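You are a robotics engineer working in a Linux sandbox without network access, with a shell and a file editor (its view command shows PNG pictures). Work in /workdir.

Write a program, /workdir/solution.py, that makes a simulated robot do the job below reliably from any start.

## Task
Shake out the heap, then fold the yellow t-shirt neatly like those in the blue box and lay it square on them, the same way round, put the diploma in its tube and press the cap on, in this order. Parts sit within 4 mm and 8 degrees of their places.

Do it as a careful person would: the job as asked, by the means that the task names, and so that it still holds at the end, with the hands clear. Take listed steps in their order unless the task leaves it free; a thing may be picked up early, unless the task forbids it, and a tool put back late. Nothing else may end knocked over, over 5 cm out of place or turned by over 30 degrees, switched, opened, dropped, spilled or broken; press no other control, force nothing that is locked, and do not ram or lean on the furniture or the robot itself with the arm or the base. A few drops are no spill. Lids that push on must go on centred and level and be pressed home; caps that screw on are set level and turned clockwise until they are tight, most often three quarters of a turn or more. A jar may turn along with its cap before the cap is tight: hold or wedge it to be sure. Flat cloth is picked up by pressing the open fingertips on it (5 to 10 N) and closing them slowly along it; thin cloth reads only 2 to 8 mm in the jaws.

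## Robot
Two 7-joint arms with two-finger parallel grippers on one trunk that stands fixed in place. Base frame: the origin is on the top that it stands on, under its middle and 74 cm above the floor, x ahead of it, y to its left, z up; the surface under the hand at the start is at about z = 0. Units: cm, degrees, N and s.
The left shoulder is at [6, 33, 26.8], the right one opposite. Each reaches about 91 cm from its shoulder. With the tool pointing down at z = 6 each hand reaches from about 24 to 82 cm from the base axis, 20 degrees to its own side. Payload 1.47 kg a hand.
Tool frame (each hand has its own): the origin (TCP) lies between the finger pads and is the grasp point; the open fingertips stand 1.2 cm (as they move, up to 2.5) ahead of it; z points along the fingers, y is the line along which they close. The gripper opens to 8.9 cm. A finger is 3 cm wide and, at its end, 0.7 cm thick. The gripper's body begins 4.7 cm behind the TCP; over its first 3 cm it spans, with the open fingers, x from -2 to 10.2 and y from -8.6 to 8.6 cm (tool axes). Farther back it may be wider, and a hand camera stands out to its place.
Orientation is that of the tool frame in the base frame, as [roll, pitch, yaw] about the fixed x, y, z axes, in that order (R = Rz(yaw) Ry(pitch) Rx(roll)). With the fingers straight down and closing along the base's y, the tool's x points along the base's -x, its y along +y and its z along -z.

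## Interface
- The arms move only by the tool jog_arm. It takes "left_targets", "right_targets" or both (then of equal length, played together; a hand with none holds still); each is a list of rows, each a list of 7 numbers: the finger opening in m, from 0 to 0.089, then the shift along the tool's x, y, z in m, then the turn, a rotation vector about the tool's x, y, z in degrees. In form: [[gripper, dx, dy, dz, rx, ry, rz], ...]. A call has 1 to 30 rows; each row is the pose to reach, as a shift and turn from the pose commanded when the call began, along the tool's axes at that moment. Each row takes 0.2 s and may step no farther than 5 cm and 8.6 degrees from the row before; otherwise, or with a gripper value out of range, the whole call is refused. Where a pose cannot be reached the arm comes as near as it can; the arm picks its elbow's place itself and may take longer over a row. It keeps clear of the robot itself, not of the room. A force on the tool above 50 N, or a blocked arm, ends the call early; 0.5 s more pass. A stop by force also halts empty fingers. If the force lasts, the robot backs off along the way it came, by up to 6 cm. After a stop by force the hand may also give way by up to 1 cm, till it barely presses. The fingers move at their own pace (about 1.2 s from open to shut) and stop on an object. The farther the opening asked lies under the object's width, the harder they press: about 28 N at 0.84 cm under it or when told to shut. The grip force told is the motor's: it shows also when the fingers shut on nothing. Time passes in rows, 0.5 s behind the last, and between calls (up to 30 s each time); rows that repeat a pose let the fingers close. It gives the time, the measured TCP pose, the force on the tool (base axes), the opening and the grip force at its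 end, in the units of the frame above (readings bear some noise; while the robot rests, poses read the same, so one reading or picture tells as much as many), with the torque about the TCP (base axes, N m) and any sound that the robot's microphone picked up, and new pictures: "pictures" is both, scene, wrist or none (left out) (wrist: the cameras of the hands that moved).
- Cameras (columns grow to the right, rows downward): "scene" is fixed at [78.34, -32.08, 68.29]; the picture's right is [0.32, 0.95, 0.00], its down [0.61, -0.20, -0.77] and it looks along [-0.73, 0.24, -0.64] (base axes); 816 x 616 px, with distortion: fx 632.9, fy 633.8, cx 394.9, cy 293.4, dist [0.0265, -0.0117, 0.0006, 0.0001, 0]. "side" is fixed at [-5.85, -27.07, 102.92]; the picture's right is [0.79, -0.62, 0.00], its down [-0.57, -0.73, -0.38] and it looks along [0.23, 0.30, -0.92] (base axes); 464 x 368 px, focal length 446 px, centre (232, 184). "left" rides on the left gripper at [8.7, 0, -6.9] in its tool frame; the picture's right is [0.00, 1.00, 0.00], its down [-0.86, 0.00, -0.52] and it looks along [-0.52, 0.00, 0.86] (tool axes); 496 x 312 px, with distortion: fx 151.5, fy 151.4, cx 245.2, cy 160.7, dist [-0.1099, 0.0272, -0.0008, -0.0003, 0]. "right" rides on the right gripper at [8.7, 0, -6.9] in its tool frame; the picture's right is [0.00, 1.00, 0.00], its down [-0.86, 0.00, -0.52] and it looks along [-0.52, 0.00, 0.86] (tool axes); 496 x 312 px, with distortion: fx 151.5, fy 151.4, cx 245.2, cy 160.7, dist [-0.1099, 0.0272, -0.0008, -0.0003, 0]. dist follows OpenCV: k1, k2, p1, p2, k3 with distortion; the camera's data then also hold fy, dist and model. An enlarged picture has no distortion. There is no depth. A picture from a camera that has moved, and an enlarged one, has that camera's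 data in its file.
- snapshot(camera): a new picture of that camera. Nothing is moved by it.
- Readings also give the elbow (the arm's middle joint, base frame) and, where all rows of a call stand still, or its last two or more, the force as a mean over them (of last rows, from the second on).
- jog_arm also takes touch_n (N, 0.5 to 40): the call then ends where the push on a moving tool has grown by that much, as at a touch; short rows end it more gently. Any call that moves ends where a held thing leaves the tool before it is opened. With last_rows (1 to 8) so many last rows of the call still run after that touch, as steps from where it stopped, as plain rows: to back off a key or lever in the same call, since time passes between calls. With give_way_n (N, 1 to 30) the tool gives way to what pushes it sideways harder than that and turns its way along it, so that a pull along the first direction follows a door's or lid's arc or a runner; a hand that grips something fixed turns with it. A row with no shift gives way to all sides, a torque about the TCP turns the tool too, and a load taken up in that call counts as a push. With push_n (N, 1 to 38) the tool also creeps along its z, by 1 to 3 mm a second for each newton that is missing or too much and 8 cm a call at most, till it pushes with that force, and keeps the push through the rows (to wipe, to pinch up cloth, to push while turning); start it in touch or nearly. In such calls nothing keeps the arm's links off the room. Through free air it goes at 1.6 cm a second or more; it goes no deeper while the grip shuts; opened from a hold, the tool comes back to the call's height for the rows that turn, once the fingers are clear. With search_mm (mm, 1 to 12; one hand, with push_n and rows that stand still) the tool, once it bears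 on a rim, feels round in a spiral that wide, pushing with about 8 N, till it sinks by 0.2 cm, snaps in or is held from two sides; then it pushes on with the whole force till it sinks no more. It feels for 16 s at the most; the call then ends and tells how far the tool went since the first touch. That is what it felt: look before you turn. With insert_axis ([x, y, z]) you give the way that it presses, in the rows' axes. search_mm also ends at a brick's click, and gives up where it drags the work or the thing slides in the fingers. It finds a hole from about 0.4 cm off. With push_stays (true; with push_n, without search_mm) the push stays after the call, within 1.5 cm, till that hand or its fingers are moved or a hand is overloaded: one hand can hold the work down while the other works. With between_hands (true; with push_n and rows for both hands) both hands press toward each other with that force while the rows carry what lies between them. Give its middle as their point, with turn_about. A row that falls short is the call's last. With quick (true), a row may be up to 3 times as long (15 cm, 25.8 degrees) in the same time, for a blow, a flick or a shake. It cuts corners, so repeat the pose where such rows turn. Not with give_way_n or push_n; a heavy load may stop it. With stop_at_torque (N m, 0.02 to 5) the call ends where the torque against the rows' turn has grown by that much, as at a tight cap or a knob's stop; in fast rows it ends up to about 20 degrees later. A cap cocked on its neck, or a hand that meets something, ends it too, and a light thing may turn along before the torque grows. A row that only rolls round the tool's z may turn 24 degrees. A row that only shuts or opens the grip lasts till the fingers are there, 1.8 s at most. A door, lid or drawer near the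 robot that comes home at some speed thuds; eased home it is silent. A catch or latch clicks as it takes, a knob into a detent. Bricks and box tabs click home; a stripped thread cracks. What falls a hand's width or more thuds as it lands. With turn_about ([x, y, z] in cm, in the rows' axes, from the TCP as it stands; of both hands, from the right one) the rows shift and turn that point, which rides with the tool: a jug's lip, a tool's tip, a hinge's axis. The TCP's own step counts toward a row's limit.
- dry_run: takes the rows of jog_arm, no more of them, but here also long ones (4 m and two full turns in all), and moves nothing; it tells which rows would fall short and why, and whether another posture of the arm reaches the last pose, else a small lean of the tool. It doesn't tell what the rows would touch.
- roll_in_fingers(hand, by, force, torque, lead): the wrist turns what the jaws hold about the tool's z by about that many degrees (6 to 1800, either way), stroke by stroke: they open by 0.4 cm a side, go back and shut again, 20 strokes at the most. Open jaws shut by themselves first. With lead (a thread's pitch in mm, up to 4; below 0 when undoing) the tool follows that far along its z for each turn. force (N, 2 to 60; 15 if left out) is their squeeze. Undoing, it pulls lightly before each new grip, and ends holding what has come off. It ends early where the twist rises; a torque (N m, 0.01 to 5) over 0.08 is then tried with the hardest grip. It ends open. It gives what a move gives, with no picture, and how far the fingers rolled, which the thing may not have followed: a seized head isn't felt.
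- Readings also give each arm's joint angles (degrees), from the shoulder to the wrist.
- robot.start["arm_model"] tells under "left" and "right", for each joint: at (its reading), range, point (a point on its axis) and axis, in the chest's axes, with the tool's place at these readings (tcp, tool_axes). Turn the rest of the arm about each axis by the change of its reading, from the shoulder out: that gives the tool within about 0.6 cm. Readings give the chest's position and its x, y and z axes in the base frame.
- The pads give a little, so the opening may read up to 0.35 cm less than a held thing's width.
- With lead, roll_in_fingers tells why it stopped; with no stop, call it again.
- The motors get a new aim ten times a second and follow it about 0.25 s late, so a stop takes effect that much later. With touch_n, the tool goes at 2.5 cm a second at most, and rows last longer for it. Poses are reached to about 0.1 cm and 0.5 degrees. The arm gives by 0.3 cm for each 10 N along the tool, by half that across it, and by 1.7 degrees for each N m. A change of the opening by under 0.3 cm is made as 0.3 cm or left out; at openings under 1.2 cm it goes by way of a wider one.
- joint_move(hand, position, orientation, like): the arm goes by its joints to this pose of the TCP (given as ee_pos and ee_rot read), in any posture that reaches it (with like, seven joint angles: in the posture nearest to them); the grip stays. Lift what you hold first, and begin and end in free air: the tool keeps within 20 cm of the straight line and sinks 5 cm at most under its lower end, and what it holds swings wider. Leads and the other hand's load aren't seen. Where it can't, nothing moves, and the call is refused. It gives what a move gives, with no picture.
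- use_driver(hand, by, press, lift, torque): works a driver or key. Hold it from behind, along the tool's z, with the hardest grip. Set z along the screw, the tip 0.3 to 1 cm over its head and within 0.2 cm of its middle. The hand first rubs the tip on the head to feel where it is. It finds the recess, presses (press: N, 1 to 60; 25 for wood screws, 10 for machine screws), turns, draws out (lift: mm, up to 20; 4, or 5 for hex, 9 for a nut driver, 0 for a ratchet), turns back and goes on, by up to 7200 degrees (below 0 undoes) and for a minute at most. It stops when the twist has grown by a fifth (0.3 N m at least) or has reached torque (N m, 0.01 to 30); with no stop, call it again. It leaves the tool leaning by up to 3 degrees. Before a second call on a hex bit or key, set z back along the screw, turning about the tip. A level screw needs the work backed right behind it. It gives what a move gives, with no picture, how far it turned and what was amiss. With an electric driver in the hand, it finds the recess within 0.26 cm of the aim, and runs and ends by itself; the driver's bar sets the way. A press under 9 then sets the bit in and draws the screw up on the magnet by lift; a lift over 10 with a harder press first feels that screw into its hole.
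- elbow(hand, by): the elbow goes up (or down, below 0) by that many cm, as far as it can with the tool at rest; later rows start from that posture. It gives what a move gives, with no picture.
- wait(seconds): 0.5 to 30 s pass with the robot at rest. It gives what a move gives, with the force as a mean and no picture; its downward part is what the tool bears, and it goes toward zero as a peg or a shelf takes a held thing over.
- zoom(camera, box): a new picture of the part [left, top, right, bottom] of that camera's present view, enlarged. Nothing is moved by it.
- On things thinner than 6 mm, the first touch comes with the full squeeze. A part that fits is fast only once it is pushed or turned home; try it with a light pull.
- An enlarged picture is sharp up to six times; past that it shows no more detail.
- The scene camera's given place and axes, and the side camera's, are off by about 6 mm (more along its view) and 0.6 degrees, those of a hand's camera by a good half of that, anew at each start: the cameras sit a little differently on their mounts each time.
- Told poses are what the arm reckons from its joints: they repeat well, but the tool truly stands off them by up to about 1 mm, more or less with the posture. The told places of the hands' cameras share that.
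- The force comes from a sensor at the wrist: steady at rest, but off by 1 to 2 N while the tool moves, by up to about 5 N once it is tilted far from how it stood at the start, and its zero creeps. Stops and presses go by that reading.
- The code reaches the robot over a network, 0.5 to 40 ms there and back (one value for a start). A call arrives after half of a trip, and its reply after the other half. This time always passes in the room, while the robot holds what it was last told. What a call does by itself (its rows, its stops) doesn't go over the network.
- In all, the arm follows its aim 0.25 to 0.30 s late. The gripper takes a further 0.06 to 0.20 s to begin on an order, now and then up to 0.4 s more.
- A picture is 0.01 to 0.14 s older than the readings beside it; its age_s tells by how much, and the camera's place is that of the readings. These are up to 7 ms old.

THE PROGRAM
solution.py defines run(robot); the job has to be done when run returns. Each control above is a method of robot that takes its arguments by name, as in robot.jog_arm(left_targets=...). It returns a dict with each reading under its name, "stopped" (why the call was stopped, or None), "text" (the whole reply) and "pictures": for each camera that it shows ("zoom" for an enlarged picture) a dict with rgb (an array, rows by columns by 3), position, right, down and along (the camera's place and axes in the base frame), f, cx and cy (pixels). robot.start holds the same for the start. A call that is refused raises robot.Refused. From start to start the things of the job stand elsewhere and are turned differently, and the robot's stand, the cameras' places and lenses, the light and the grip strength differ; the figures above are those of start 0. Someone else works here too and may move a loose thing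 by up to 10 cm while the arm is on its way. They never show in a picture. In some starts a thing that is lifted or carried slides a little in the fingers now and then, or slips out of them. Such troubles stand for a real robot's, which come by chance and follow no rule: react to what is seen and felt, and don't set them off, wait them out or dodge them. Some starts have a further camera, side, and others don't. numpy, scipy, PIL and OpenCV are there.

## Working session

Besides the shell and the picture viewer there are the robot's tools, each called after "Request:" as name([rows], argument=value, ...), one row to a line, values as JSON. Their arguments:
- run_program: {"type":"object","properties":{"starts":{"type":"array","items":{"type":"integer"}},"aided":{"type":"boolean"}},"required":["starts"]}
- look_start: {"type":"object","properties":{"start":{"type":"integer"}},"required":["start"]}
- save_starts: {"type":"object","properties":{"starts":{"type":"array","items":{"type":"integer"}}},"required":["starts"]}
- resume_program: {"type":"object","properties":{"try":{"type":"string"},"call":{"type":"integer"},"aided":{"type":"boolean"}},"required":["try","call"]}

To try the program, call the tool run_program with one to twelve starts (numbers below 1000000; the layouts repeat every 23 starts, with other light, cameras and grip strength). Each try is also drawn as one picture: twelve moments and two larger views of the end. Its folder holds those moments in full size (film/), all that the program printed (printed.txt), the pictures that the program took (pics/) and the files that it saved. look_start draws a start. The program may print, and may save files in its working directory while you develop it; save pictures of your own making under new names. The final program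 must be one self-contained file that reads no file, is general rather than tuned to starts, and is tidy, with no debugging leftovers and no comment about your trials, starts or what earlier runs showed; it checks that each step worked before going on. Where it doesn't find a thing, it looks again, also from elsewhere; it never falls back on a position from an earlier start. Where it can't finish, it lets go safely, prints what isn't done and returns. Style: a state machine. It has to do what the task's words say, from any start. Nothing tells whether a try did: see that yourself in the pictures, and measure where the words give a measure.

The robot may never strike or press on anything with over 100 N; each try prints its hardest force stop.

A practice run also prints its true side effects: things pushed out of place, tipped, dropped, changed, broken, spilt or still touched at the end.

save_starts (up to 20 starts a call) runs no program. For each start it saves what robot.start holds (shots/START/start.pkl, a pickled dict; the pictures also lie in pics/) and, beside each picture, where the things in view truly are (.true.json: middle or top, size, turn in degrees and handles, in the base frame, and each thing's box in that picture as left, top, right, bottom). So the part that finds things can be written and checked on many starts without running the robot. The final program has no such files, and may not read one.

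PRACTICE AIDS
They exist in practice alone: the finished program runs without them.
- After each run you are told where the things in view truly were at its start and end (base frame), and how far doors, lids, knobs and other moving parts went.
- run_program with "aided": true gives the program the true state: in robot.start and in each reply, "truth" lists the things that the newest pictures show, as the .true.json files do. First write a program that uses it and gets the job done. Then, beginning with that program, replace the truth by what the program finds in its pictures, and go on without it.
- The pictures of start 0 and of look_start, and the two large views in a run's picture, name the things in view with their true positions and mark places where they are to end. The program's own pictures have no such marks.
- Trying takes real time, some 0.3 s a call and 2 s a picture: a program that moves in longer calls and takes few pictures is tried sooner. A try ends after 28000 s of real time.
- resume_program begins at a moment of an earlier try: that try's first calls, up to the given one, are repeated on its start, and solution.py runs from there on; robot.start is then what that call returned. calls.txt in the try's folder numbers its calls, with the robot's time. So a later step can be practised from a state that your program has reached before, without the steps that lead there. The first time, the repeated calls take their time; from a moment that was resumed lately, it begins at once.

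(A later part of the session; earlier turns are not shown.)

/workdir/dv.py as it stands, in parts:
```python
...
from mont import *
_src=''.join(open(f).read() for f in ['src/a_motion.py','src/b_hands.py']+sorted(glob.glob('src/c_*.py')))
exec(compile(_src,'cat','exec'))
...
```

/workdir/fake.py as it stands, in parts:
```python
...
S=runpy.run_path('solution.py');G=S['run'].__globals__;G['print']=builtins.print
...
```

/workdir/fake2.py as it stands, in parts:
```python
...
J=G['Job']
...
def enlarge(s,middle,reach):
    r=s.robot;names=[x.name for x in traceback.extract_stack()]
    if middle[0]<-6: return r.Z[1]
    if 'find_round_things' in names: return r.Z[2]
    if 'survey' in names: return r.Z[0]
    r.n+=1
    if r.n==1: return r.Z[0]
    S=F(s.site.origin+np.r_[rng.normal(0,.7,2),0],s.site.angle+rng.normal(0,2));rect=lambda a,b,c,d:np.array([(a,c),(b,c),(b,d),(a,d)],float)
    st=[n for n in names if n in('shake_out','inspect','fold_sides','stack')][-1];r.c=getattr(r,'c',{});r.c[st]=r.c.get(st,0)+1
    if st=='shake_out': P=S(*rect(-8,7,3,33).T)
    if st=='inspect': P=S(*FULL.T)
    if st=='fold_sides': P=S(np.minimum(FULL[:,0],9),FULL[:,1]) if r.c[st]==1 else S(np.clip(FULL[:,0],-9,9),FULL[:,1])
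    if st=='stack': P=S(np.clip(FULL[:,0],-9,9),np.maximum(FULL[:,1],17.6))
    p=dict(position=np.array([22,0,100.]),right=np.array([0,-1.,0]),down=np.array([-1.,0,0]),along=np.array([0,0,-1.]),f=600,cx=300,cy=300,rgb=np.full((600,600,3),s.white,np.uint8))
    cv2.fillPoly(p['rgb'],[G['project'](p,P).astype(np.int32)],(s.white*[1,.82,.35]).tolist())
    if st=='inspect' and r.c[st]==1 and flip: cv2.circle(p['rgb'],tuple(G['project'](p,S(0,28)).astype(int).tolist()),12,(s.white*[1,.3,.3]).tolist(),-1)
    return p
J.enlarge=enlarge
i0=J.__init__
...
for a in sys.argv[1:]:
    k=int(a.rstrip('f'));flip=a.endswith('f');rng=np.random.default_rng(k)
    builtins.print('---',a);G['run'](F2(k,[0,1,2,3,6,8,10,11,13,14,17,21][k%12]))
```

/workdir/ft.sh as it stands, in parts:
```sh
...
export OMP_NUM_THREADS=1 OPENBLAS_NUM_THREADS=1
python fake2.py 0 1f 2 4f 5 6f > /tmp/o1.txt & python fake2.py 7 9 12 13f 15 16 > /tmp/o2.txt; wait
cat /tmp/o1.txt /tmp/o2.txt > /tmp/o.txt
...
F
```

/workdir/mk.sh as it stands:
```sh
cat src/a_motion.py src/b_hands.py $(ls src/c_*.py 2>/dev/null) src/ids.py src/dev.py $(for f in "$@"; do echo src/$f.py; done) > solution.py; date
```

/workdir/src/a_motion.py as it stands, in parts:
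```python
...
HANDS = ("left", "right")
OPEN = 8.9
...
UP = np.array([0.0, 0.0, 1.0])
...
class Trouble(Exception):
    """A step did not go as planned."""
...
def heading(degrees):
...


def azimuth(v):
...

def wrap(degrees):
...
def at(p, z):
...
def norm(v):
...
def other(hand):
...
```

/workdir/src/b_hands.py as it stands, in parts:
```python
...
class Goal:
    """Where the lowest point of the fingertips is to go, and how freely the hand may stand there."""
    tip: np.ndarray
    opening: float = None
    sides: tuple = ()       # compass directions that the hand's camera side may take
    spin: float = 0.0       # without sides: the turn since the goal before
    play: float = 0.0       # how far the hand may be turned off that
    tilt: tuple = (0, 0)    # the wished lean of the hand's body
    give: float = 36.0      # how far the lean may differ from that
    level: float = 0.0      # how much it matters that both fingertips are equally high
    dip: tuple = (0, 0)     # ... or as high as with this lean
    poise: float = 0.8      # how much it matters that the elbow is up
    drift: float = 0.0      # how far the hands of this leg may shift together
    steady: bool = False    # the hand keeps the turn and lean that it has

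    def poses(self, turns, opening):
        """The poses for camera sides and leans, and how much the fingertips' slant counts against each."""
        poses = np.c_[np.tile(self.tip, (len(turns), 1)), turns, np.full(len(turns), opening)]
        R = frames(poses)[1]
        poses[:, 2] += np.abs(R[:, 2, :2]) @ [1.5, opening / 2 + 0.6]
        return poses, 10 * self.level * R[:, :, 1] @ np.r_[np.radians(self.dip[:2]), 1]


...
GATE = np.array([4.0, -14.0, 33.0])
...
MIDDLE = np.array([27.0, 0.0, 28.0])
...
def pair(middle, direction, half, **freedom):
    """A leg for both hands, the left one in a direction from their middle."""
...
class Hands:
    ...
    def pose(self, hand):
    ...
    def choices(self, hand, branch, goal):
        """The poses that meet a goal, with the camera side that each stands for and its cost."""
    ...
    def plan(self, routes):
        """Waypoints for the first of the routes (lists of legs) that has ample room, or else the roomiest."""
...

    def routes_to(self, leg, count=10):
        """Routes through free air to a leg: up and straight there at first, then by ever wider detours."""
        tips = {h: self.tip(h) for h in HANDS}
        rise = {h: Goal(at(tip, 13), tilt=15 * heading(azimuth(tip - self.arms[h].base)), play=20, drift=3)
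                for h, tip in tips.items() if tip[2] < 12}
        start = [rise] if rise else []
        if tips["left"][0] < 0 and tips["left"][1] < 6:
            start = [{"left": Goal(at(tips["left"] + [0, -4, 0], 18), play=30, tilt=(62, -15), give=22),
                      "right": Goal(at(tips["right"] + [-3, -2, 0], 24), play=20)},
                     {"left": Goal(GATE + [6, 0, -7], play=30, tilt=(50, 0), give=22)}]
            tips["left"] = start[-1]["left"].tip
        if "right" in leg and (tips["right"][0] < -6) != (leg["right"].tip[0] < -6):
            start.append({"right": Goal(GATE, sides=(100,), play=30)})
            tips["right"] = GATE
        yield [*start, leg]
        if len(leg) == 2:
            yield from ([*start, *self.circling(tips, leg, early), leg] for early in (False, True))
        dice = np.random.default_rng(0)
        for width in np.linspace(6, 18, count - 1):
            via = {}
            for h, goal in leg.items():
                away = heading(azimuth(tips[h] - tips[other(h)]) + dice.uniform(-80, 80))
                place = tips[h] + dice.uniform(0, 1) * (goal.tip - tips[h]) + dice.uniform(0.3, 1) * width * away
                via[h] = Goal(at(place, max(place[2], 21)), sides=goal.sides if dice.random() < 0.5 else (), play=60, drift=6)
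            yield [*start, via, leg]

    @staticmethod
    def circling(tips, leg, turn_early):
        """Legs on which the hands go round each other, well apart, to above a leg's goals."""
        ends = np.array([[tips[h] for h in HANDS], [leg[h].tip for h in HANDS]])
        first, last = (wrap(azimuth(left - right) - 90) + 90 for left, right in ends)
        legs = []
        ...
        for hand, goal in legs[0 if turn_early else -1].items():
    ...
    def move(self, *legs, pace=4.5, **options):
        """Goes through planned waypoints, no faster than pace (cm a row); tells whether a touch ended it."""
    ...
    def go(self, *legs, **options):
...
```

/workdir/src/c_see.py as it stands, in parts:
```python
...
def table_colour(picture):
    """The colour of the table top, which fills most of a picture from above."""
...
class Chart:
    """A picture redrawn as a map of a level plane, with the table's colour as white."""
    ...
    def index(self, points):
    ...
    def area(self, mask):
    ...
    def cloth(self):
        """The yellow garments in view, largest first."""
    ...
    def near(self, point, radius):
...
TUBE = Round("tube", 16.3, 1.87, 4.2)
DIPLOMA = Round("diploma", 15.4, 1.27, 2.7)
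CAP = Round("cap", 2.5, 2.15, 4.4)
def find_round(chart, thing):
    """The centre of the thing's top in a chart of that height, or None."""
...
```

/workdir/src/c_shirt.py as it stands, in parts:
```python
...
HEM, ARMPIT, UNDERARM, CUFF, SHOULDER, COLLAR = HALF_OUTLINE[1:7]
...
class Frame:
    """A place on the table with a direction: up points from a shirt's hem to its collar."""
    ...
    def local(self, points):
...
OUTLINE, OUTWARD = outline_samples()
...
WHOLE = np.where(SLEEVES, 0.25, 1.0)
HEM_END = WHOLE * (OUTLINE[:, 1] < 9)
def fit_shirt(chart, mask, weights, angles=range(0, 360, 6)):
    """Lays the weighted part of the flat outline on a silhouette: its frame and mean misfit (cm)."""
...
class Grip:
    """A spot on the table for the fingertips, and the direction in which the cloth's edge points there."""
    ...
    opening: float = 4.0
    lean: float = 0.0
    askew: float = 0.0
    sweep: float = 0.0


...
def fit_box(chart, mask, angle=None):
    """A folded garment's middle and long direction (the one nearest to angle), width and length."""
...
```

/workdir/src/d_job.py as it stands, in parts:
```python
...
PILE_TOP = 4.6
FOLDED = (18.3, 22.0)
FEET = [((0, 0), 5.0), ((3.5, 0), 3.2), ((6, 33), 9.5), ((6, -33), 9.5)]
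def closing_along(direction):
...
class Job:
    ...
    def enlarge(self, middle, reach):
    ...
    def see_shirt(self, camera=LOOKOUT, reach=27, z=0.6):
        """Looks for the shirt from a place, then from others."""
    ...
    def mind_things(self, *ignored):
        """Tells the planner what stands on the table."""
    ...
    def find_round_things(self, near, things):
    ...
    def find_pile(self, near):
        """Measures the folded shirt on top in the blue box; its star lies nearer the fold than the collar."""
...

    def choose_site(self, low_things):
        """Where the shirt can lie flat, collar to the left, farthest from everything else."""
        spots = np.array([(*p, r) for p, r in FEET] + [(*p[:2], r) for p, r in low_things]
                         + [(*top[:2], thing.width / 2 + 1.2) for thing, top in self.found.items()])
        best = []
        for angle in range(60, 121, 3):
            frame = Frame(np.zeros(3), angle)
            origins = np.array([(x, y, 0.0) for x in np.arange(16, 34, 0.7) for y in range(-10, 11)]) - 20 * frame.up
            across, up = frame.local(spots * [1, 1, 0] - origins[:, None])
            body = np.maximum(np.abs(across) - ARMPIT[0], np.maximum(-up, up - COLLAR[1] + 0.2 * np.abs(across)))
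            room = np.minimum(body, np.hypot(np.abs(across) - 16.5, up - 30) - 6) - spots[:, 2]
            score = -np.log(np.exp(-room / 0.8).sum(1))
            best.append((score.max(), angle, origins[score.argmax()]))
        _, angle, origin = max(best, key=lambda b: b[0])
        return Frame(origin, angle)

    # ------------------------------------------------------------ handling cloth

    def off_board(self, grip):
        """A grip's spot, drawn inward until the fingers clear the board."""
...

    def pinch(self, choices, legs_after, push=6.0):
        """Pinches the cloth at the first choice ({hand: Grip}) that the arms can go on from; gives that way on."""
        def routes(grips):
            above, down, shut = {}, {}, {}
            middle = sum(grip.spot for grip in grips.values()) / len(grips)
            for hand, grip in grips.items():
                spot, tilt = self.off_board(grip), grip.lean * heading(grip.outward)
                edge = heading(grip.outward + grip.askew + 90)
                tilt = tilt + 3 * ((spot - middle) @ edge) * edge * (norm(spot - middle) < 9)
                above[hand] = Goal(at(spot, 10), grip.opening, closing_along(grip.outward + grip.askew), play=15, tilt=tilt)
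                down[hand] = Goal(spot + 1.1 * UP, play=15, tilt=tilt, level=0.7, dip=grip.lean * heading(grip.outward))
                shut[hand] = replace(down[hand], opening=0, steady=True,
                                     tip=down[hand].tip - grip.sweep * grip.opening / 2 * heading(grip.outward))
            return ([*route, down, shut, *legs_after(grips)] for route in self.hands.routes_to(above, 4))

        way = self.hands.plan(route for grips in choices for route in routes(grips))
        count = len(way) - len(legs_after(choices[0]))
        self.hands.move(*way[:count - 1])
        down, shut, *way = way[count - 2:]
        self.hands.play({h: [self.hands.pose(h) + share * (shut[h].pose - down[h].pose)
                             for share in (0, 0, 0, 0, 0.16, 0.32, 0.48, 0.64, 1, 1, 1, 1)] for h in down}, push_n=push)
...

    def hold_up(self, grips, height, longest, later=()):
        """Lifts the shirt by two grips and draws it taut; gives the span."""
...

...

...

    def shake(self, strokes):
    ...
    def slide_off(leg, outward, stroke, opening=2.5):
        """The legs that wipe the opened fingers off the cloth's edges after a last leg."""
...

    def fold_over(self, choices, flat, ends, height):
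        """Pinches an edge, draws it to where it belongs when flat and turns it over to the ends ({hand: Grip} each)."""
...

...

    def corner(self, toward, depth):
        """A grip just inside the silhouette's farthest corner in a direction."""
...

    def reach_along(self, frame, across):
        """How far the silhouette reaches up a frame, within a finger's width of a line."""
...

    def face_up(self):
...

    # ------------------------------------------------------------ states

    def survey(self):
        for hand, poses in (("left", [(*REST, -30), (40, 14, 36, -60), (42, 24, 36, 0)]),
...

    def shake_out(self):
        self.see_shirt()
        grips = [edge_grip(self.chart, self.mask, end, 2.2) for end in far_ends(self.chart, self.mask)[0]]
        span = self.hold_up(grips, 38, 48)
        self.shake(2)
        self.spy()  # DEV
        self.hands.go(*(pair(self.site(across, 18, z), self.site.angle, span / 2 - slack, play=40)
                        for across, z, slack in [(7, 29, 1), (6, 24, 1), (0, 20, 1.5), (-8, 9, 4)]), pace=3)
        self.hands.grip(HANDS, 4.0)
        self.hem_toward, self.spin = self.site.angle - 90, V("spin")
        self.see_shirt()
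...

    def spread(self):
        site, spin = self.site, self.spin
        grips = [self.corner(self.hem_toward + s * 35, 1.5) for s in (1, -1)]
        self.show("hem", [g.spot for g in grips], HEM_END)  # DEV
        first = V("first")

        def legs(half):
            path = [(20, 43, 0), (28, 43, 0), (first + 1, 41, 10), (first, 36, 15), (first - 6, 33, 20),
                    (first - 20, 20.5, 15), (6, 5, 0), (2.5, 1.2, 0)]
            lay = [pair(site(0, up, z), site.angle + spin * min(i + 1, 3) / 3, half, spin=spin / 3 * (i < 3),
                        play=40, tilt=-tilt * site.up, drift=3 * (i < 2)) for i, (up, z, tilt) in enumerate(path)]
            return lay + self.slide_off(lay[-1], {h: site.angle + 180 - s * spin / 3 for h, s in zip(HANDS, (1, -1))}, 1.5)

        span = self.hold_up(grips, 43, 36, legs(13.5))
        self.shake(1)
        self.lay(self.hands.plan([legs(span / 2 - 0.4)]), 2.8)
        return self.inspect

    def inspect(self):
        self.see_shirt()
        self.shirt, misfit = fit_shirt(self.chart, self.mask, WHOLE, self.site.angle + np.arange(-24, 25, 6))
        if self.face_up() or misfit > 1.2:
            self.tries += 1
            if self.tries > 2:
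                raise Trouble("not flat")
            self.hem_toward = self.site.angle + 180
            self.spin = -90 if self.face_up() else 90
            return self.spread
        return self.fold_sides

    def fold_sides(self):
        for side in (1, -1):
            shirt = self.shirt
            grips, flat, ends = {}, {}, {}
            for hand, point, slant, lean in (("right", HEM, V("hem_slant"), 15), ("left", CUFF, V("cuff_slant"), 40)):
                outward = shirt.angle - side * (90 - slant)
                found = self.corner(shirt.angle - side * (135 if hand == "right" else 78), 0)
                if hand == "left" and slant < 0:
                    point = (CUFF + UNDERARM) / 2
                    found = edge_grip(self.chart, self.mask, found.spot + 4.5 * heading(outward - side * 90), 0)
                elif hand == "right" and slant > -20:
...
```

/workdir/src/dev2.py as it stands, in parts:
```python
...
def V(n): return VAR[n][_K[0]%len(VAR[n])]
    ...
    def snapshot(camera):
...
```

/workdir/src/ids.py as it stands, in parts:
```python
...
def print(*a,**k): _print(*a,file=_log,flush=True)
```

View /workdir/v/a.png

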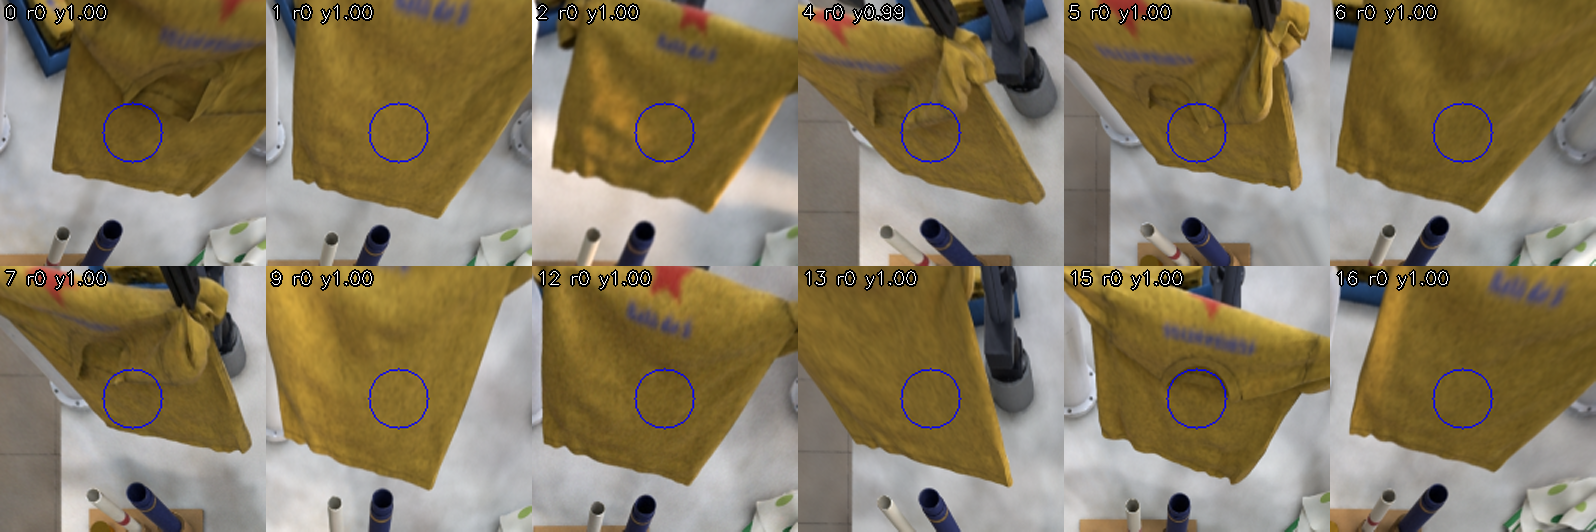

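```bash
cd /workdir && python - <<'F'
s=open('src/d_job.py').read()
def cut(a,b,new):
    global s
    i=s.index(a);j=s.index(b,i) if b else len(s)
    s=s[:i]+new+s[j:]
cut("    def pinch(","    def hold_up(",'''    def pinch(self, choices, legs_after, push=6.0):
        """Pinches the cloth at the first choice ({hand: Grip}) that the arms can go on from; gives that way on."""
        def routes(grips):
            above, down = {}, {}
            for hand, grip in grips.items():
                spot, sides = self.off_board(grip), closing_along(grip.outward + grip.askew)
                above[hand] = Goal(at(spot, 10), grip.opening, sides, play=grip.play, tilt=grip.tilt)
                down[hand] = Goal(spot + 0.6 * UP, play=grip.play, tilt=grip.tilt, level=1.5)
            shut = {hand: replace(goal, opening=0, steady=True) for hand, goal in down.items()}
            return ([*route, down, shut, *legs_after(grips)] for route in self.hands.routes_to(above, 4))

        way = self.hands.plan(route for grips in choices for route in routes(grips))
        count = len(way) - len(legs_after(choices[0]))
        self.hands.move(*way[:count - 1])
        self.hands.play({h: [self.hands.pose(h) * np.r_[[1] * 6, share] for share in V("shut")] for h in way[count - 1]}, push_n=push)
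        if min(self.hands.width(h) for h in way[count - 1]) < 0.1:
            raise Trouble("the fingers missed the cloth")
        return way[count:]

''')
cut("    def fold_over(","    def corner(","")
cut("    # ------------------------------------------------------------ states","    def survey(",'''    def faces_away(self, chest):
        """Whether a fixed camera shows that the hanging shirt's print is on the side away from the robot."""
        picture = self.robot.snapshot(camera="scene")["pictures"]["scene"]
        chart = Chart(picture, table_colour(picture), chest, 20, 4)
        middle = chart.near(chest, 9)
        beyond = (chart.camera - chest) @ self.site.across > 0
        if any(chart.area(chart.red & middle & mask) > 3 for mask in chart.cloth()):
            return beyond
        return not beyond and chart.yellow[middle].mean() > 0.7

    # ------------------------------------------------------------ handling the round things

    def hover(self, *places, opening=None, side=None, **options):
        """Takes the upright right hand's fingertips through places."""
        sides = () if side is None else (side,)
        return self.hands.go(*({"right": Goal(place, opening, sides, give=0)} for place in places), **options)

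    def locate(self, thing, sides):
        """The centre of a thing's top, from close views with the camera on opposite sides."""
        for _ in range(3):
            tops = []
            for side in sides:
                leg = {"right": Goal(at(self.found[thing], max(thing.top + 5, 10)), OPEN, (side,), give=0)}
                self.hands.move(*self.hands.plan(self.hands.routes_to(leg)))
                picture = self.enlarge(self.found[thing], 4.5)
                tops.append(find_round(Chart(picture, self.white, self.found[thing], 5, 24), thing))
                if tops[-1] is None:
                    break
            else:
                print("   located", thing.name, np.round(tops, 2).tolist())  # DEV
                if norm(tops[0] - tops[1]) < 1.5:
                    self.found[thing] = np.mean(tops, axis=0)
                    return self.found[thing]
            self.find_round_things(self.found[thing], [thing])
        raise Trouble(f"the {thing.name} cannot be made out")

    # ------------------------------------------------------------ states

''')
cut("        self.hem_toward, self.spin","        self.see_shirt()\n        return self.spread","        self.hem_toward = self.site.angle - 90\n")
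s=s.replace("        self.shake(2)\n        self.spy()  # DEV\n","        self.shake(2)\n")
cut("    def spread(",None,'''    def spread(self):
        site, first = self.site, 39
        grips = [self.corner(self.hem_toward + s * 35, 1.5) for s in (1, -1)]
        if V("square"):
            along = azimuth(grips[0].spot - grips[1].spot)
            grips = [Grip(grip.spot - s * 1.2 * heading(along) - 0.5 * heading(along - 90), along - 90) for grip, s in zip(grips, (1, -1))]
        self.show("hem", [g.spot for g in grips], HEM_END)  # DEV

        def legs(half, spin):
            path = [(20, 43, 0), (28, 43, 0), (first + 1, 41, 10), (first, 36, 15), (first - 6, 33, 20),
                    (first - 20, 20.5, 15), (6, 5, 0), (2.5, 1.2, 0)]
            lay = [pair(site(0, up, z), site.angle + spin * min(i + 1, 3) / 3, half, spin=spin / 3 * (i < 3),
                        play=40, tilt=-tilt * site.up, drift=3 * (i < 2)) for i, (up, z, tilt) in enumerate(path)]
            return lay + self.slide_off(lay[-1], {h: site.angle + 180 - s * spin / 3 for h, s in zip(HANDS, (1, -1))}, 1.5 + 2 * (spin > 0))

        span = self.hold_up(grips, 43, 36, legs(13.5, -90))
        self.shake(1)
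        spin = 90 if self.faces_away(site(6, 17, 20)) else -90
        print("   spin", spin)  # DEV
        self.lay(self.hands.plan([legs(span / 2 - 0.4, spin), legs(span / 2 - 0.4, -spin)]), 2.8)
        return self.inspect

    def inspect(self):
        self.see_shirt()
        self.shirt, misfit = fit_shirt(self.chart, self.mask, WHOLE, self.site.angle + np.arange(-24, 25, 6))
        if not self.face_up() or misfit > 1.6:
            self.tries += 1
            if self.tries > 2:
                raise Trouble("not flat")
            self.hem_toward = self.site.angle + 180
            return self.spread
        return self.fold_sides

    def fold_sides(self):
        opening, height = V("opening"), V("height")
        for side in (1, -1):
            shirt, line = self.shirt, side * 9.3
            target = Frame(self.site(V("shift"), self.site.local(shirt.origin)[1]), self.site.angle) if side > 0 else shirt
            ups = dict(zip(HANDS, (35.0, max(0, -self.reach_along(Frame(shirt.origin, shirt.angle + 180), -line)) + 2.5)))
            grips = {h: Grip(shirt(line, up), shirt.angle - 90, opening, play=8) for h, up in ups.items()}
            end, outward = line - side * (opening / 2 - V("excess") * (side < 0)), target.angle - side * 90
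            path = [(3, 7, 0), (14 + 2 * side, height, 0), (14 + 2 * side, height - 2.5, 0), (7 + side, 7, 0.4), (3, 3.6, 0.8), (0, 1.3, 1)]
            legs = [{h: Goal(target(end - side * back, up + 0.015 * (up - 19), z), 0, play=15, give=30,
                             tilt=tilt * V("tilt") * heading(outward)) for h, up in ups.items()} for back, z, tilt in path]
            legs += self.slide_off(legs[-1], dict.fromkeys(HANDS, outward), V("wipe"))
            self.show("side", [g.spot for g in grips.values()], shirt)  # DEV
            way = self.pinch([grips], lambda _: legs, V("push"))
            self.hands.move(*way[:2], pace=2.2)
            self.spy()  # DEV
            self.lay(way[2:], 1.8)
            self.see_shirt()
            if side > 0:
                self.shirt, _ = fit_shirt(self.chart, self.mask, WHOLE * (OUTLINE[:, 0] < 8), [target.angle])
        return self.stack

    def stack(self):
        strip, width, length = fit_box(self.chart, self.mask, self.shirt.angle)
        pile, opening, drag = self.pile, V("bite"), V("drag")
        fold = Frame(strip(0, length / 2 - FOLDED[1] - 0.5), strip.angle)
        half, hang, end = width / 2 - 3, FOLDED[1] + 0.5 - opening / 2, (opening - FOLDED[1]) / 2 - 0.5
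        grips = {h: Grip(fold(s * half, 0, 0.5), fold.angle, opening, tilt=s * tilt * fold.across, play=8)
                 for h, s, tilt in zip(HANDS, (1, -1), (V("lean"), 15))}
        self.show(f"strip {width:.1f}x{length:.1f}", [g.spot for g in grips.values()], self.shirt)  # DEV
        first, last = fold.angle - 90, pile.angle - 90
        path = [(fold(0, 1, 11), first, V("lean")), (fold(0, 2, hang + 5), first, 30),
                (GATE + [12, 4, -4], 0, 45), (GATE + [-6, -1, -4], 0, 60), (GATE + [-18, 0, -4], last / 2, 65)]
        path += [(pile(0, end + back, PILE_TOP + z), last, tilt) for back, z, tilt in [
            (hang + drag, hang + 3, 65), (hang + drag, hang, 62), (hang / 2 + 0.7 * drag, hang / 2 + 0.8, 58), (4, 4.8, 55), (0, 1.3, 52)]]
        legs, before = [], first
        for i, (middle, direction, outward) in enumerate(path):
            leg = pair(middle, direction, half, opening=0, spin=direction - before, play=25, give=20,
                       tilt=-15 * heading(direction), drift=4 * (0 < i < 5))
            leg["left"].tilt = outward * heading(azimuth(GATE + [8, -1, 0] - leg["left"].tip) if i > 3 else direction)
            leg["left"].poise = 8 if 1 < i < 6 else 0.8
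            leg["left"].spin += V("roll") / 2 * (i > 7)
            legs.append(leg)
            before = direction
        for leg, tilt in zip(legs[-3:], (15, 30, 40)):
            leg["right"].tilt = leg["right"].tilt - tilt * pile.up
        legs += self.slide_off(legs[-1], {"left": pile.angle - 130, "right": pile.angle + 180}, 3.0, 3.0)
        way = self.pinch([grips], lambda _: legs, V("push") + 1)
        self.spy()  # DEV
        self.hands.move(*way[:2], pace=2.5)
        self.spy()  # DEV
        self.hands.move(*way[2:6], pace=2.5)
        self.spy()  # DEV
        self.lay(way[6:], 1.5)
        self.spy()  # DEV
        top, size = self.find_pile(self.pile.origin)
        print("   RESULT", np.round([*self.pile.local(top.origin), wrap(top.angle - self.pile.angle), *size], 1))  # DEV
        return self.insert_diploma

    def insert_diploma(self):
        tube = self.locate(TUBE, (120, -60))
        diploma = self.locate(DIPLOMA, (120, -60))
        self.mind_things(TUBE, DIPLOMA)
        self.hover(at(diploma, 20), at(diploma, 13.4), opening=4.5, side=-90)
        self.hands.grip(["right"], 1.9, after=2)
        self.hover(at(diploma, 20), pace=1.5)
        self.hover(at(diploma, 32), at(tube, 32), at(tube, 30.5))
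        self.hover(at(tube, 26), pace=1, touch_n=3)
        self.hover(at(tube, 16.7), pace=2)
        self.hands.grip(["right"], 4.5)
        self.hover(at(tube, 22))
        del self.found[DIPLOMA]
        self.mind_things()
        return self.put_cap_on

    def put_cap_on(self):
        tube, cap = self.found[TUBE], self.locate(CAP, (-150, 30))
        self.mind_things(CAP)
        self.hover(at(cap, 6), at(cap, 1.0), opening=6, side=0)
        self.hands.grip(["right"], 3.4, after=2)
        self.mind_things(CAP, TUBE)
        self.hover(at(cap, 19), at(tube, 19), at(tube, 17.6))
        self.hover(at(tube, 14), pace=0.3, touch_n=3)
        self.hands.play({"right": [self.hands.pose("right")] * 10}, push_n=26)
        print("   heard", self.hands.last.get("heard"))  # DEV
        self.hands.grip(["right"], 6.5)
        self.hover(at(tube, 22))
        return None


def run(robot):
    job = Job(robot)
    state = job.survey
    while state:
        state = state()
''')
open('src/d_job.py','w').write(s)
s=open('src/c_shirt.py').read()
s=s.replace("""    lean: float = 0.0
    askew: float = 0.0
    sweep: float = 0.0
""","""    tilt: tuple = (0, 0)
    askew: float = 0.0
    play: float = 15.0
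""")
open('src/c_shirt.py','w').write(s)
s=open('src/dev2.py').read()
s="""_F=(1,1,1,1,0);_S=(1,1,1,1,.8,.6,.4,0,0,0)
VAR={'shut':[_F,_S,_S,_F],'square':[0,1,1],'opening':[4,5.5],'height':[14.5],'shift':[2.5],'excess':[.5,.5,.5,2,2,2],'tilt':[35,35,10,10],'wipe':[3,3,1],'push':[6,6,6,6,6,6,9,9,9,9,9,9],
 'bite':[5.5,7,7,5.5],'drag':[1,1,3],'lean':[15,30],'roll':[40,40,40,0]}
"""+s[s.index("ORDER="):]
open('src/dev2.py','w').write(s)
s=open('fake2.py').read()
s=s.replace("if st=='inspect' and r.c[st]==1 and flip:","if st=='inspect' and (r.c[st]>1 or not relay):").replace("J.enlarge=enlarge","J.enlarge=enlarge;J.faces_away=lambda s,c:flip\ndef locate(s,thing,sides):\n    for side in sides: s.hands.move(*s.hands.plan(s.hands.routes_to({'right':G['Goal'](G['at'](s.found[thing],max(thing.top+5,10)),8.9,(side,),give=0)})))\n    return s.found[thing]\nJ.locate=locate")
s=s.replace("k=int(a.rstrip('f'));flip=a.endswith('f')","k=int(a.rstrip('fr'));flip='f' in a;relay='r' in a")
s=s.replace("    if st=='fold_sides': P=","    if st=='fold_sides': S.origin=S(2.5,0);P=")
open('fake2.py','w').write(s)
F
sed -i 's/0 1f 2 4f 5 6f/0 1f 2r 4f 5 6fr/' ft.sh; sh ft.sh
```

```text
0 203.7|24 el 11 110:pinch<1 2.0>
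1f 206.9|50 el 10 118:pinch<1 1.8>
2r 172.1|87 el 11 146:pinch<4 1.6> EXC Trouble('no clear way for the arms') [('stack', 1174), ('find_pile', 910), ('look', 873), ('plan', 431)]
4f 190.6|105 el 8 136:look<1 1.7>
5 110.0|116 el 8 EXC Trouble('no clear way for the arms') [('stack', 1166), ('pinch', 958), ('plan', 431)]
6fr 241.3|200 el 15 105:lay<1 2.2> 156:pinch<5 0.9> 160:pinchleft=0.9 162:pinchleft=0.9 165:stackleft=0.9
7 201.5|47 el 11 118:pinch<3 1.3> 139:look<2 1.4>
9 190.8|63 el 9 136:look<2 1.3>arms=0.6
12 203.1|91 el 10 113:pinch<1 1.8>
13f 210.4|120 el 13 118:pinch<3 1.6>
15 198.6|149 el 10 116:pinch<1 1.6> 143:look<2 1.5>
16 195.0|190 el 8 109:pinch<4 1.8>
```

```bash
cd /workdir && export OMP_NUM_THREADS=1 OPENBLAS_NUM_THREADS=1; (DP=1 python fake2.py 5 | sed -n '/SHOW strip/,$p' | head -22 | cut -c1-230) ; DP=1 python fake2.py 2r > /tmp/x.txt; grep -n " lay " /tmp/x.txt | tail -1; awk '/ lay /{n=NR} {a[NR]=$0} END{for(i=n;i<n+9;i++) print a[i]}' /tmp/x.txt | cut -c1-230
```

```text
   SHOW strip 17.9x39.0 690 down
      leg ([31, -10, 11, -21, -1, -11, 6], [47, 20, 17, 107, -12, 64, 48], 2.4, '') ([20, -6, 11, 163, -19, -11, 6], [107, -50, -40, 170, -61, 53, -49], 3.0, '') 2.4
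      leg ([31, -10, 1, -205, 0, 2, 6], [60, 22, -1, 125, 3, 32, -148], 1.2, 'things=1.7') ([20, -6, 2, -21, -29, 10, 6], [49, -2, 32, 157, -48, 41, 144], 2.1, '') -0.1
      leg ([31, -10, 1, -205, 0, 2, 0], [60, 22, -1, 125, 3, 31, -148], 1.2, 'things=1.7') ([20, -6, 2, -21, -29, 10, 0], [49, -2, 32, 157, -49, 41, 144], 2.1, '') -0.1
      leg ([32, -9, 11, -222, 5, -5, 0], [57, 16, 1, 112, 2, 60, -166], 1.2, 'lim=1.6') ([20, -5, 12, -30, -23, 2, 0], [56, -29, 22, 161, -18, 43, 118], 2.1, '') -0.1
      leg ([32, -8, 26, -17, 29, -9, 0], [34, 27, 20, 75, 9, 104, 37], -0.5, '') ([21, -4, 25, 163, -14, 4, 0], [97, -33, -18, 138, -25, 78, -74], 2.9, '') -0.5
      leg ([22, -10, 30, 0, 45, 0, 0], [32, 18, 21, 87, 29, 103, 54], -0.5, '') ([10, -10, 29, 180, -15, 0, 0], [105, -50, -5, 142, -19, 91, -77], 2.9, '') -0.5
      leg ([4, -15, 30, 0, 60, 0, 0], [40, 14, 29, 102, 48, 93, 60], -0.5, '') ([-8, -15, 29, 180, -15, 0, 0], [112, -43, 18, 136, 0, 94, -55], 2.9, '') -0.5
      leg ([-8, -14, 30, 1, 65, -3, 0], [45, 9, 35, 112, 57, 87, 63], -0.5, '') ([-20, -14, 29, 181, -15, 0, 0], [111, -23, 32, 120, 2, 91, -41], 2.9, '') -0.5
      leg ([-21, -7, 29, 1, 63, -24, 0], [55, 12, 42, 114, 57, 86, 79], -0.5, '') ([-32, -7, 28, 181, -15, 0, 0], [112, 11, 43, 93, -14, 92, -24], 2.9, '') -0.5
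      leg ([-21, -7, 26, 1, 60, -24, 0], [56, 13, 41, 115, 54, 82, 78], -0.5, '') ([-32, -7, 25, 181, -15, 0, 0], [112, 12, 43, 98, -14, 88, -24], 2.9, '') -0.5
      leg ([-20, -17, 17, 1, 58, 4, 0], [61, 21, 41, 119, 62, 49, 55], -0.5, '') ([-32, -17, 16, 181, -15, -15, 0], [119, 2, 50, 124, -21, 69, -3], 2.9, '') -0.5
      leg ([-20, -24, 11, 21, 61, 11, 0], [66, 38, 38, 109, 66, 42, 63], -0.5, '') ([-32, -24, 10, 181, -14, -30, 0], [131, 12, 55, 129, -40, 71, 28], 2.9, '') -0.5
      leg ([-20, -28, 7, 41, 57, 19, 0], [70, 44, 36, 104, 71, 33, 74], -0.5, '') ([-32, -28, 7, 181, -14, -40, 0], [145, 25, 52, 126, -52, 81, 47], 2.9, '') -0.5
      leg ([-18, -30, 8, 41, 55, 25, 3], [68, 43, 38, 104, 76, 29, 66], -0.5, '') ([-32, -31, 8, 181, -14, -40, 3], [148, 25, 54, 123, -49, 84, 48], 2.9, '') -0.5
      leg ([-17, -30, 12, 41, 55, 25, 3], [68, 38, 37, 105, 73, 31, 71], -0.5, '') ([-32, -32, 12, 181, -14, -40, 3], [146, 20, 57, 122, -45, 86, 44], 2.9, '') -0.5
      ease 20.815040215893667 -0.5729508547737594
      leg ([40, 13, 29, -90, 0, 0, 2], [34, -16, -2, 118, -1, 77, -58], 3.3, '') ([21, -8, 29, 90, 0, 0, 9], [61, -37, -1, 135, -1, 82, -30], 3.3, '') 3.3
      leg ([42, 4, 24, -90, 0, 0, 2], [37, -3, 2, 114, 0, 69, -51], 3.3, '') ([16, -5, 24, 90, 0, 0, 9], [64, -38, 5, 143, 3, 74, -23], 3.3, '') 3.3
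      leg ([41, -5, 24, -17, 0, 0, 2], [42, 8, 6, 102, -1, 71, 31], 3.3, '') ([13, -2, 24, 163, 0, 0, 9], [82, -32, -4, 140, -2, 72, -83], 3.3, '') 3.3
      leg ([31, -10, 11, -21, -1, -11, 6], [52, 20, 11, 107, -10, 63, 47], 2.5, '') ([20, -6, 10, 163, -14, 4, 6], [74, -25, -2, 159, -22, 47, -75], 3.3, '') 1.9
      leg ([31, -10, 3, -21, -19, -19, 6], [64, 29, 6, 109, -32, 58, 70], 0.8, 'things=1.3') ([20, -6, 2, -9, -30, 7, 6], [6, -19, 79, 163, -26, 27, 117], 2.3, '') 0.8
279:[172.1|41] lay l:[-12.8,-23.6,11.9] [62,50,13] F[82,24,12,113,68,48,104] w3.00 r:[-25.8,-30.1,11.6] [202,1,-43] F[147,-16,55,150,-32,59,19] w3.00   
[172.1|41] lay l:[-12.8,-23.6,11.9] [62,50,13] F[82,24,12,113,68,48,104] w3.00 r:[-25.8,-30.1,11.6] [202,1,-43] F[147,-16,55,150,-32,59,19] w3.00   
      dead {'left': [-12.8, -27.6, 18.0], 'right': [-28.8, -32.1, 24.0]}
      dead {'left': [-12.8, -27.6, 18.0], 'right': [-28.8, -32.1, 24.0]}
      dead {'left': [-12.8, -27.6, 18.0], 'right': [-28.8, -32.1, 24.0]}
      dead {'left': [-12.8, -27.6, 18.0], 'right': [-28.8, -32.1, 24.0]}
      dead {'left': [-12.8, -27.6, 18.0], 'right': [-28.8, -32.1, 24.0]}
      dead {'left': [-12.8, -27.6, 18.0], 'right': [-28.8, -32.1, 24.0]}
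      dead {'left': [-12.8, -27.6, 18.0], 'right': [-28.8, -32.1, 24.0]}
      dead {'left': [-12.8, -27.6, 18.0], 'right': [-28.8, -32.1, 24.0]}Exception ignored on flushing sys.stdout:
BrokenPipeError: [Errno 32] Broken pipe
```

```bash
cd /workdir && python - <<'F'
s=open('src/d_job.py').read()
old=s[s.index("    def choose_site("):s.index("    # ------------------------------------------------------------ handling cloth")]
s=s.replace(old,'''    def choose_site(self, low_things):
        """Where the shirt can lie flat, collar to the left, with room for the hands' cameras beside its waist."""
        tall = [(*p, r) for p, r in FEET] + [(*top[:2], thing.width / 2 + 1.2) for thing, top in self.found.items()]
        spots = np.array(tall + [(*p[:2], r) for p, r in low_things])
        best = []
        for angle in range(60, 121, 3):
            frame = Frame(np.zeros(3), angle)
            origins = np.array([(x, y, 0.0) for x in np.arange(16, 34, 0.7) for y in range(-10, 11)]) - 20 * frame.up
            across, up = frame.local(spots * [1, 1, 0] - origins[:, None])
            body = np.maximum(np.abs(across) - ARMPIT[0], np.maximum(-up, up - COLLAR[1] + 0.2 * np.abs(across)))
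            sleeves = np.hypot(np.abs(across) - 16.5, up - 30) - 4
            cameras = np.hypot(np.abs(across) - 16, up - 17) - 3.5 + 99 * (np.arange(len(spots)) >= len(tall))
            room = np.min([body, sleeves, cameras], axis=0) - spots[:, 2]
            score = -np.log(np.exp(-room / 0.8).sum(1))
            best.append((score.max(), angle, origins[score.argmax()]))
        _, angle, origin = max(best, key=lambda b: b[0])
        return Frame(origin, angle)

''')
s=s.replace("""Grip(fold(s * half, 0, 0.5), fold.angle, opening, tilt=s * tilt * fold.across, play=8)
                 for h, s, tilt in zip(HANDS, (1, -1), (V("lean"), 15))}""","""Grip(fold(s * half, 0, 0.5), fold.angle, opening, tilt=s * tilt * fold.across, play=12)
                 for h, s, tilt in zip(HANDS, (1, -1), (V("lean"), 5))}""")
s=s.replace("""            leg["left"].poise = 8 if 1 < i < 6 else 0.8
""","""            leg["left"].poise = 8 if 1 < i < 6 else 0.8
""")
open('src/d_job.py','w').write(s)
s=open('src/b_hands.py').read()
s=s.replace("""Goal(at(tips["left"] + [0, -4, 0], 18), play=30, tilt=(62, -15), give=22),
                      "right": Goal(at(tips["right"] + [-3, -2, 0], 24), play=20)},""","""Goal(np.array([tips["left"][0], GATE[1] - 4, 19]), play=40, tilt=(60, 0), give=22),
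                      "right": Goal(at(tips["right"] + [-3, 3, 0], 24), play=20)},""")
open('src/b_hands.py','w').write(s)
s=open('src/dev2.py').read().replace("'shift':[2.5]","'shift':[0.5]").replace("'lean':[15,30]","'lean':[8,20]");open('src/dev2.py','w').write(s)
s=open('fake2.py').read().replace("S(2.5,0)","S(.5,0)");open('fake2.py','w').write(s)
F
sh ft.sh; grep site /tmp/o.txt | head -4; grep -A6 "SHOW strip" /tmp/o.txt | grep "pinch" | grep "w0.30" | sed -E 's/F\[[^]]*\]//g' | cut -c1-150
```

```text
0 191.6|20 el 9
1f 200.9|45 el 6 75:look<1 1.6> 80:pinch<1 1.6>
2r 226.8|75 el 8
4f 184.3|94 el 6 57:lay<1 2.0>
5 195.4|115 el 7
6fr 223.6|149 el 6 64:lay<1 2.1> 77:pinch<1 2.1> 99:lay<1 2.4>
7 196.0|19 el 8
9 189.8|33 el 9
12 199.2|53 el 8
13f 193.5|78 el 7 59:lay<1 2.1> 75:pinch<1 1.6>
15 194.2|96 el 7
16 184.8|112 el 6 165:locate<1 1.7>
   site 22.6 -22.0 93.0 -23.5 -11.4 117.2 16.9 20.9
   site 22.6 -22.0 93.0 -23.6 -13.0 114.0 16.7 20.7
   site 13.7 -18.3 60.0 -24.6 -17.3 111.8 17.1 21.3
   site 22.6 -22.0 93.0 -26.6 -16.7 82.3 16.7 20.6
[113.3|19] pinch l:[27.4,-5.5,1.7] [-171,18,5]  w0.30 r:[15.5,-6.1,1.8] [189,-22,-6]  w0.30   
[123.2|43] pinch l:[28.1,-5.0,1.8] [-175,20,4]  w0.30 r:[16.4,-5.8,1.9] [190,-22,-7]  w0.30   
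[148.5|74] pinch l:[27.2,-7.5,1.7] [-212,18,-12]  w0.30 r:[16.8,-1.8,2.0] [142,-13,16]  w0.30   
[109.7|93] pinch l:[27.5,-4.6,1.7] [12,20,2]  w0.30 r:[15.7,-5.9,1.3] [192,-5,-1]  w0.30   
[119.3|113] pinch l:[29.2,-8.6,1.2] [-41,1,-1]  w0.30 r:[19.2,-2.2,1.9] [139,-23,18]  w0.30   
[148.2|148] pinch l:[28.1,-4.9,2.1] [9,22,9]  w0.30 r:[16.2,-5.3,1.5] [182,8,-2]  w0.30   
[119.2|18] pinch l:[27.0,-7.7,1.7] [-36,15,-13]  w0.30 r:[16.7,-1.9,1.4] [141,5,1]  w0.30   !!left=1.9
[112.1|32] pinch l:[26.8,-6.2,1.3] [12,4,-1]  w0.30 r:[15.0,-7.4,1.6] [186,-21,-2]  w0.30   
[120.5|52] pinch l:[28.7,-5.0,1.6] [-175,15,4]  w0.30 r:[16.9,-5.8,1.9] [189,-25,-7]  w0.30   
[115.6|77] pinch l:[28.9,-4.8,1.6] [-177,16,2]  w0.30 r:[17.1,-5.4,1.9] [191,-25,-7]  w0.30   
[116.5|94] pinch l:[29.2,-7.9,1.4] [-40,-3,-3]  w0.30 r:[19.1,-1.8,1.9] [142,-21,19]  w0.30   
[107.1|111] pinch l:[28.3,-5.2,2.0] [10,21,10]  w0.30 r:[16.4,-5.5,1.4] [181,8,0]  w0.30   
```

```bash
cd /workdir && sed -i 's/for angle in range(60, 121, 3):/for angle in V("angles"):/' src/d_job.py && sed -i "s/^VAR={/VAR={'angles':[[93],[93],[86],[93],[66],[86],[66]],/" src/dev2.py && sh ft.sh; grep site /tmp/o.txt | head -5;  grep -A6 "SHOW strip" /tmp/o.txt | grep "pinch" | grep "w0.30" | sed -E 's/F\[[^]]*\]//g' | cut -c1-150
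```

```text
0 191.6|20 el 9
1f 200.9|45 el 6 75:look<1 1.6> 80:pinch<1 1.6>
2r 226.7|65 el 11
4f 184.3|84 el 6 57:lay<1 2.0>
5 204.9|112 el 12
6fr 111.8|127 el 9 EXC Trouble('no clear way for the arms') [('inspect', 1111), ('see_shirt', 879), ('look', 873), ('plan', 431)]
7 195.6|20 el 7
9 189.8|33 el 9
12 199.2|55 el 8
13f 71.0|62 el 5 EXC Trouble('no clear way for the arms') [('inspect', 1111), ('see_shirt', 879), ('look', 873), ('plan', 431)]
15 186.6|79 el 3
16 193.3|102 el 9
   site 22.6 -22.0 93.0 -23.5 -11.4 117.2 16.9 20.9
   site 22.6 -22.0 93.0 -23.6 -13.0 114.0 16.7 20.7
   site 19.5 -24.0 86.0 -24.6 -17.3 111.8 17.1 21.3
   site 22.6 -22.0 93.0 -26.6 -16.7 82.3 16.7 20.6
   site 14.9 -17.3 66.0 -26.2 -19.2 91.2 17.2 21.3
[113.3|19] pinch l:[27.4,-5.5,1.7] [-171,18,5]  w0.30 r:[15.5,-6.1,1.8] [189,-22,-6]  w0.30   
[123.2|44] pinch l:[28.1,-5.0,1.8] [-175,20,4]  w0.30 r:[16.4,-5.8,1.9] [190,-22,-7]  w0.30   
[149.0|63] pinch l:[26.6,-8.3,2.3] [-177,19,12]  w0.30 r:[14.8,-7.6,1.7] [183,-21,-1]  w0.30   
[109.7|83] pinch l:[27.5,-4.6,1.7] [12,20,2]  w0.30 r:[15.7,-5.9,1.3] [192,-5,-1]  w0.30   
[126.8|111] pinch l:[29.2,-5.1,1.6] [-202,4,-8]  w0.30 r:[18.6,0.1,2.1] [150,-24,18]  w0.30   !!arms=2.0
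[118.1|19] pinch l:[26.9,-4.3,1.8] [-202,17,-10]  w0.30 r:[16.0,0.4,2.0] [148,-14,15]  w0.30   
[112.1|32] pinch l:[26.8,-6.2,1.3] [12,4,-1]  w0.30 r:[15.0,-7.4,1.6] [186,-21,-2]  w0.30   
[120.5|54] pinch l:[28.7,-5.0,1.6] [-175,15,4]  w0.30 r:[16.9,-5.8,1.9] [189,-25,-7]  w0.30   
[112.6|78] pinch l:[30.1,-4.7,1.8] [10,13,7]  w0.30 r:[18.2,-5.1,1.4] [188,-5,-3]  w0.30   
[116.4|101] pinch l:[26.7,-5.1,1.9] [-209,14,-13]  w0.30 r:[16.1,0.1,2.2] [147,-14,19]  w0.30   
```

```bash
cd /workdir && export OMP_NUM_THREADS=1 OPENBLAS_NUM_THREADS=1; DP=1 python fake2.py 13f > /tmp/x.txt;  awk '/ lay /{n=NR} {a[NR]=$0} END{for(i=n;i<n+14;i++) print a[i]}' /tmp/x.txt | cut -c1-230
```

```text
[71.0|7] lay l:[3.5,-23.8,6.1] [49,12,26] F[58,22,33,130,12,5,124] w2.50 r:[34.0,-26.0,5.6] [128,5,-12] F[45,-21,-43,161,-2,39,-121] w2.50   
      dead {'left': [3.5, -23.8, 13.0], 'right': [34.0, -26.0, 13.0]}
      dead {'left': [3.5, -23.8, 13.0], 'right': [34.0, -26.0, 13.0]}
      dead {'left': [3.5, -23.8, 13.0], 'right': [34.0, -26.0, 13.0]}
      dead {'left': [3.5, -23.8, 13.0], 'right': [34.0, -26.0, 13.0]}
      dead {'left': [3.5, -23.8, 13.0], 'right': [34.0, -26.0, 13.0]}
      dead {'left': [3.5, -23.8, 13.0], 'right': [34.0, -26.0, 13.0]}
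      dead {'left': [3.5, -23.8, 13.0], 'right': [34.0, -26.0, 13.0]}
      dead {'left': [3.5, -23.8, 13.0], 'right': [34.0, -26.0, 13.0]}
      dead {'left': [3.5, -23.8, 13.0], 'right': [34.0, -26.0, 13.0]}
      dead {'left': [3.5, -23.8, 13.0], 'right': [34.0, -26.0, 13.0]}
      dead {'left': [3.5, -23.8, 13.0], 'right': [34.0, -26.0, 13.0]}
      dead {'left': [3.5, -23.8, 13.0], 'right': [34.0, -26.0, 13.0]}
      dead {'left': [3.5, -23.8, 13.0], 'right': [34.0, -26.0, 13.0]}
```

```bash
cd /workdir && python - <<'F'
s=open('src/b_hands.py').read()
i=s.index("    def routes_to(");j=s.index("    @staticmethod\n    def circling")
s=s[:i]+'''    def ways_out(self, leg, inward):
        """The legs that take low hands up and a share of the way inward, and through the gate as a leg needs it."""
        tips = {h: self.tip(h) for h in HANDS}
        if tips["left"][0] < -6 and tips["left"][1] < 6:
            legs = [{"left": Goal(np.array([tips["left"][0], GATE[1] - 4, 19]), play=40, tilt=(60, 0), give=22),
                     "right": Goal(at(tips["right"] + [-3, 3, 0], 24), play=20)},
                    {"left": Goal(GATE + [6, 0, -7], play=30, tilt=(50, 0), give=22)}]
        else:
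            rise = {h: Goal(at(tip + inward * (tip[0] > -6) * (MIDDLE - tip), 13), play=20, drift=3,
                            tilt=0.5 * self.pose(h)[4:6] + 8 * heading(azimuth(tip - self.arms[h].base))[:2])
                    for h, tip in tips.items() if tip[2] < 9.5}
            legs = [rise] if rise else []
        if "right" in leg and (tips["right"][0] < -6) != (leg["right"].tip[0] < -6):
            legs.append({"right": Goal(GATE, sides=(100,), play=30)})
        return legs, {**tips, **{h: goal.tip for leg in legs for h, goal in leg.items()}}

    def routes_to(self, leg, count=10):
        """Routes through free air to a leg: up and straight there at first, then by ever wider detours."""
        start, tips = self.ways_out(leg, 0.2)
        yield [*start, leg]
        if len(leg) == 2:
            yield from ([*start, *self.circling(tips, leg, early), leg] for early in (False, True))
        dice = np.random.default_rng(0)
        for width, inward in zip(np.linspace(6, 18, count - 1), itertools.cycle((0.2, 0, 0.4))):
            (start, tips), via = self.ways_out(leg, inward), {}
            for h, goal in leg.items():
                away = heading(azimuth(tips[h] - tips[other(h)]) + dice.uniform(-80, 80))
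                place = tips[h] + dice.uniform(0, 1) * (goal.tip - tips[h]) + dice.uniform(0.3, 1) * width * away
                via[h] = Goal(at(place, max(place[2], 21)), sides=goal.sides if dice.random() < 0.5 else (), play=60, drift=6)
            yield [*start, via, leg]

'''+s[j:]
open('src/b_hands.py','w').write(s)
s=open('src/d_job.py').read()
s=s.replace("{h: site.angle + 180 - s * spin / 3 for h, s in zip(HANDS, (1, -1))}, 1.5 + 2 * (spin > 0))","dict.fromkeys(HANDS, site.angle + 180), 1.5 + (spin > 0))")
s=s.replace('''    while state:
        state = state()
''','''    while state:
        try:  # DEV
            state = state()
        except Trouble as e:  # DEV
            print('EXC', state.__name__, e)  # DEV
            job.hands.grip(HANDS, 4.0)  # DEV
            state = job.insert_diploma if state.__name__ in ('stack', 'fold_sides', 'inspect', 'spread') else None  # DEV
''')
open('src/d_job.py','w').write(s)
F
sh ft.sh
```

```text
0 191.0|23 el 9
1f 189.8|45 el 6 75:pinch<1 1.6>
2r 232.4|64 el 9
4f 191.3|81 el 7 55:lay<1 2.1>
5 194.9|108 el 11 91:pinch<1 1.6>
6fr 231.8|131 el 11
7 195.6|26 el 7
9 186.3|41 el 7
12 198.1|64 el 9
13f 193.4|81 el 9
15 190.0|96 el 7
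16 193.5|118 el 10
```

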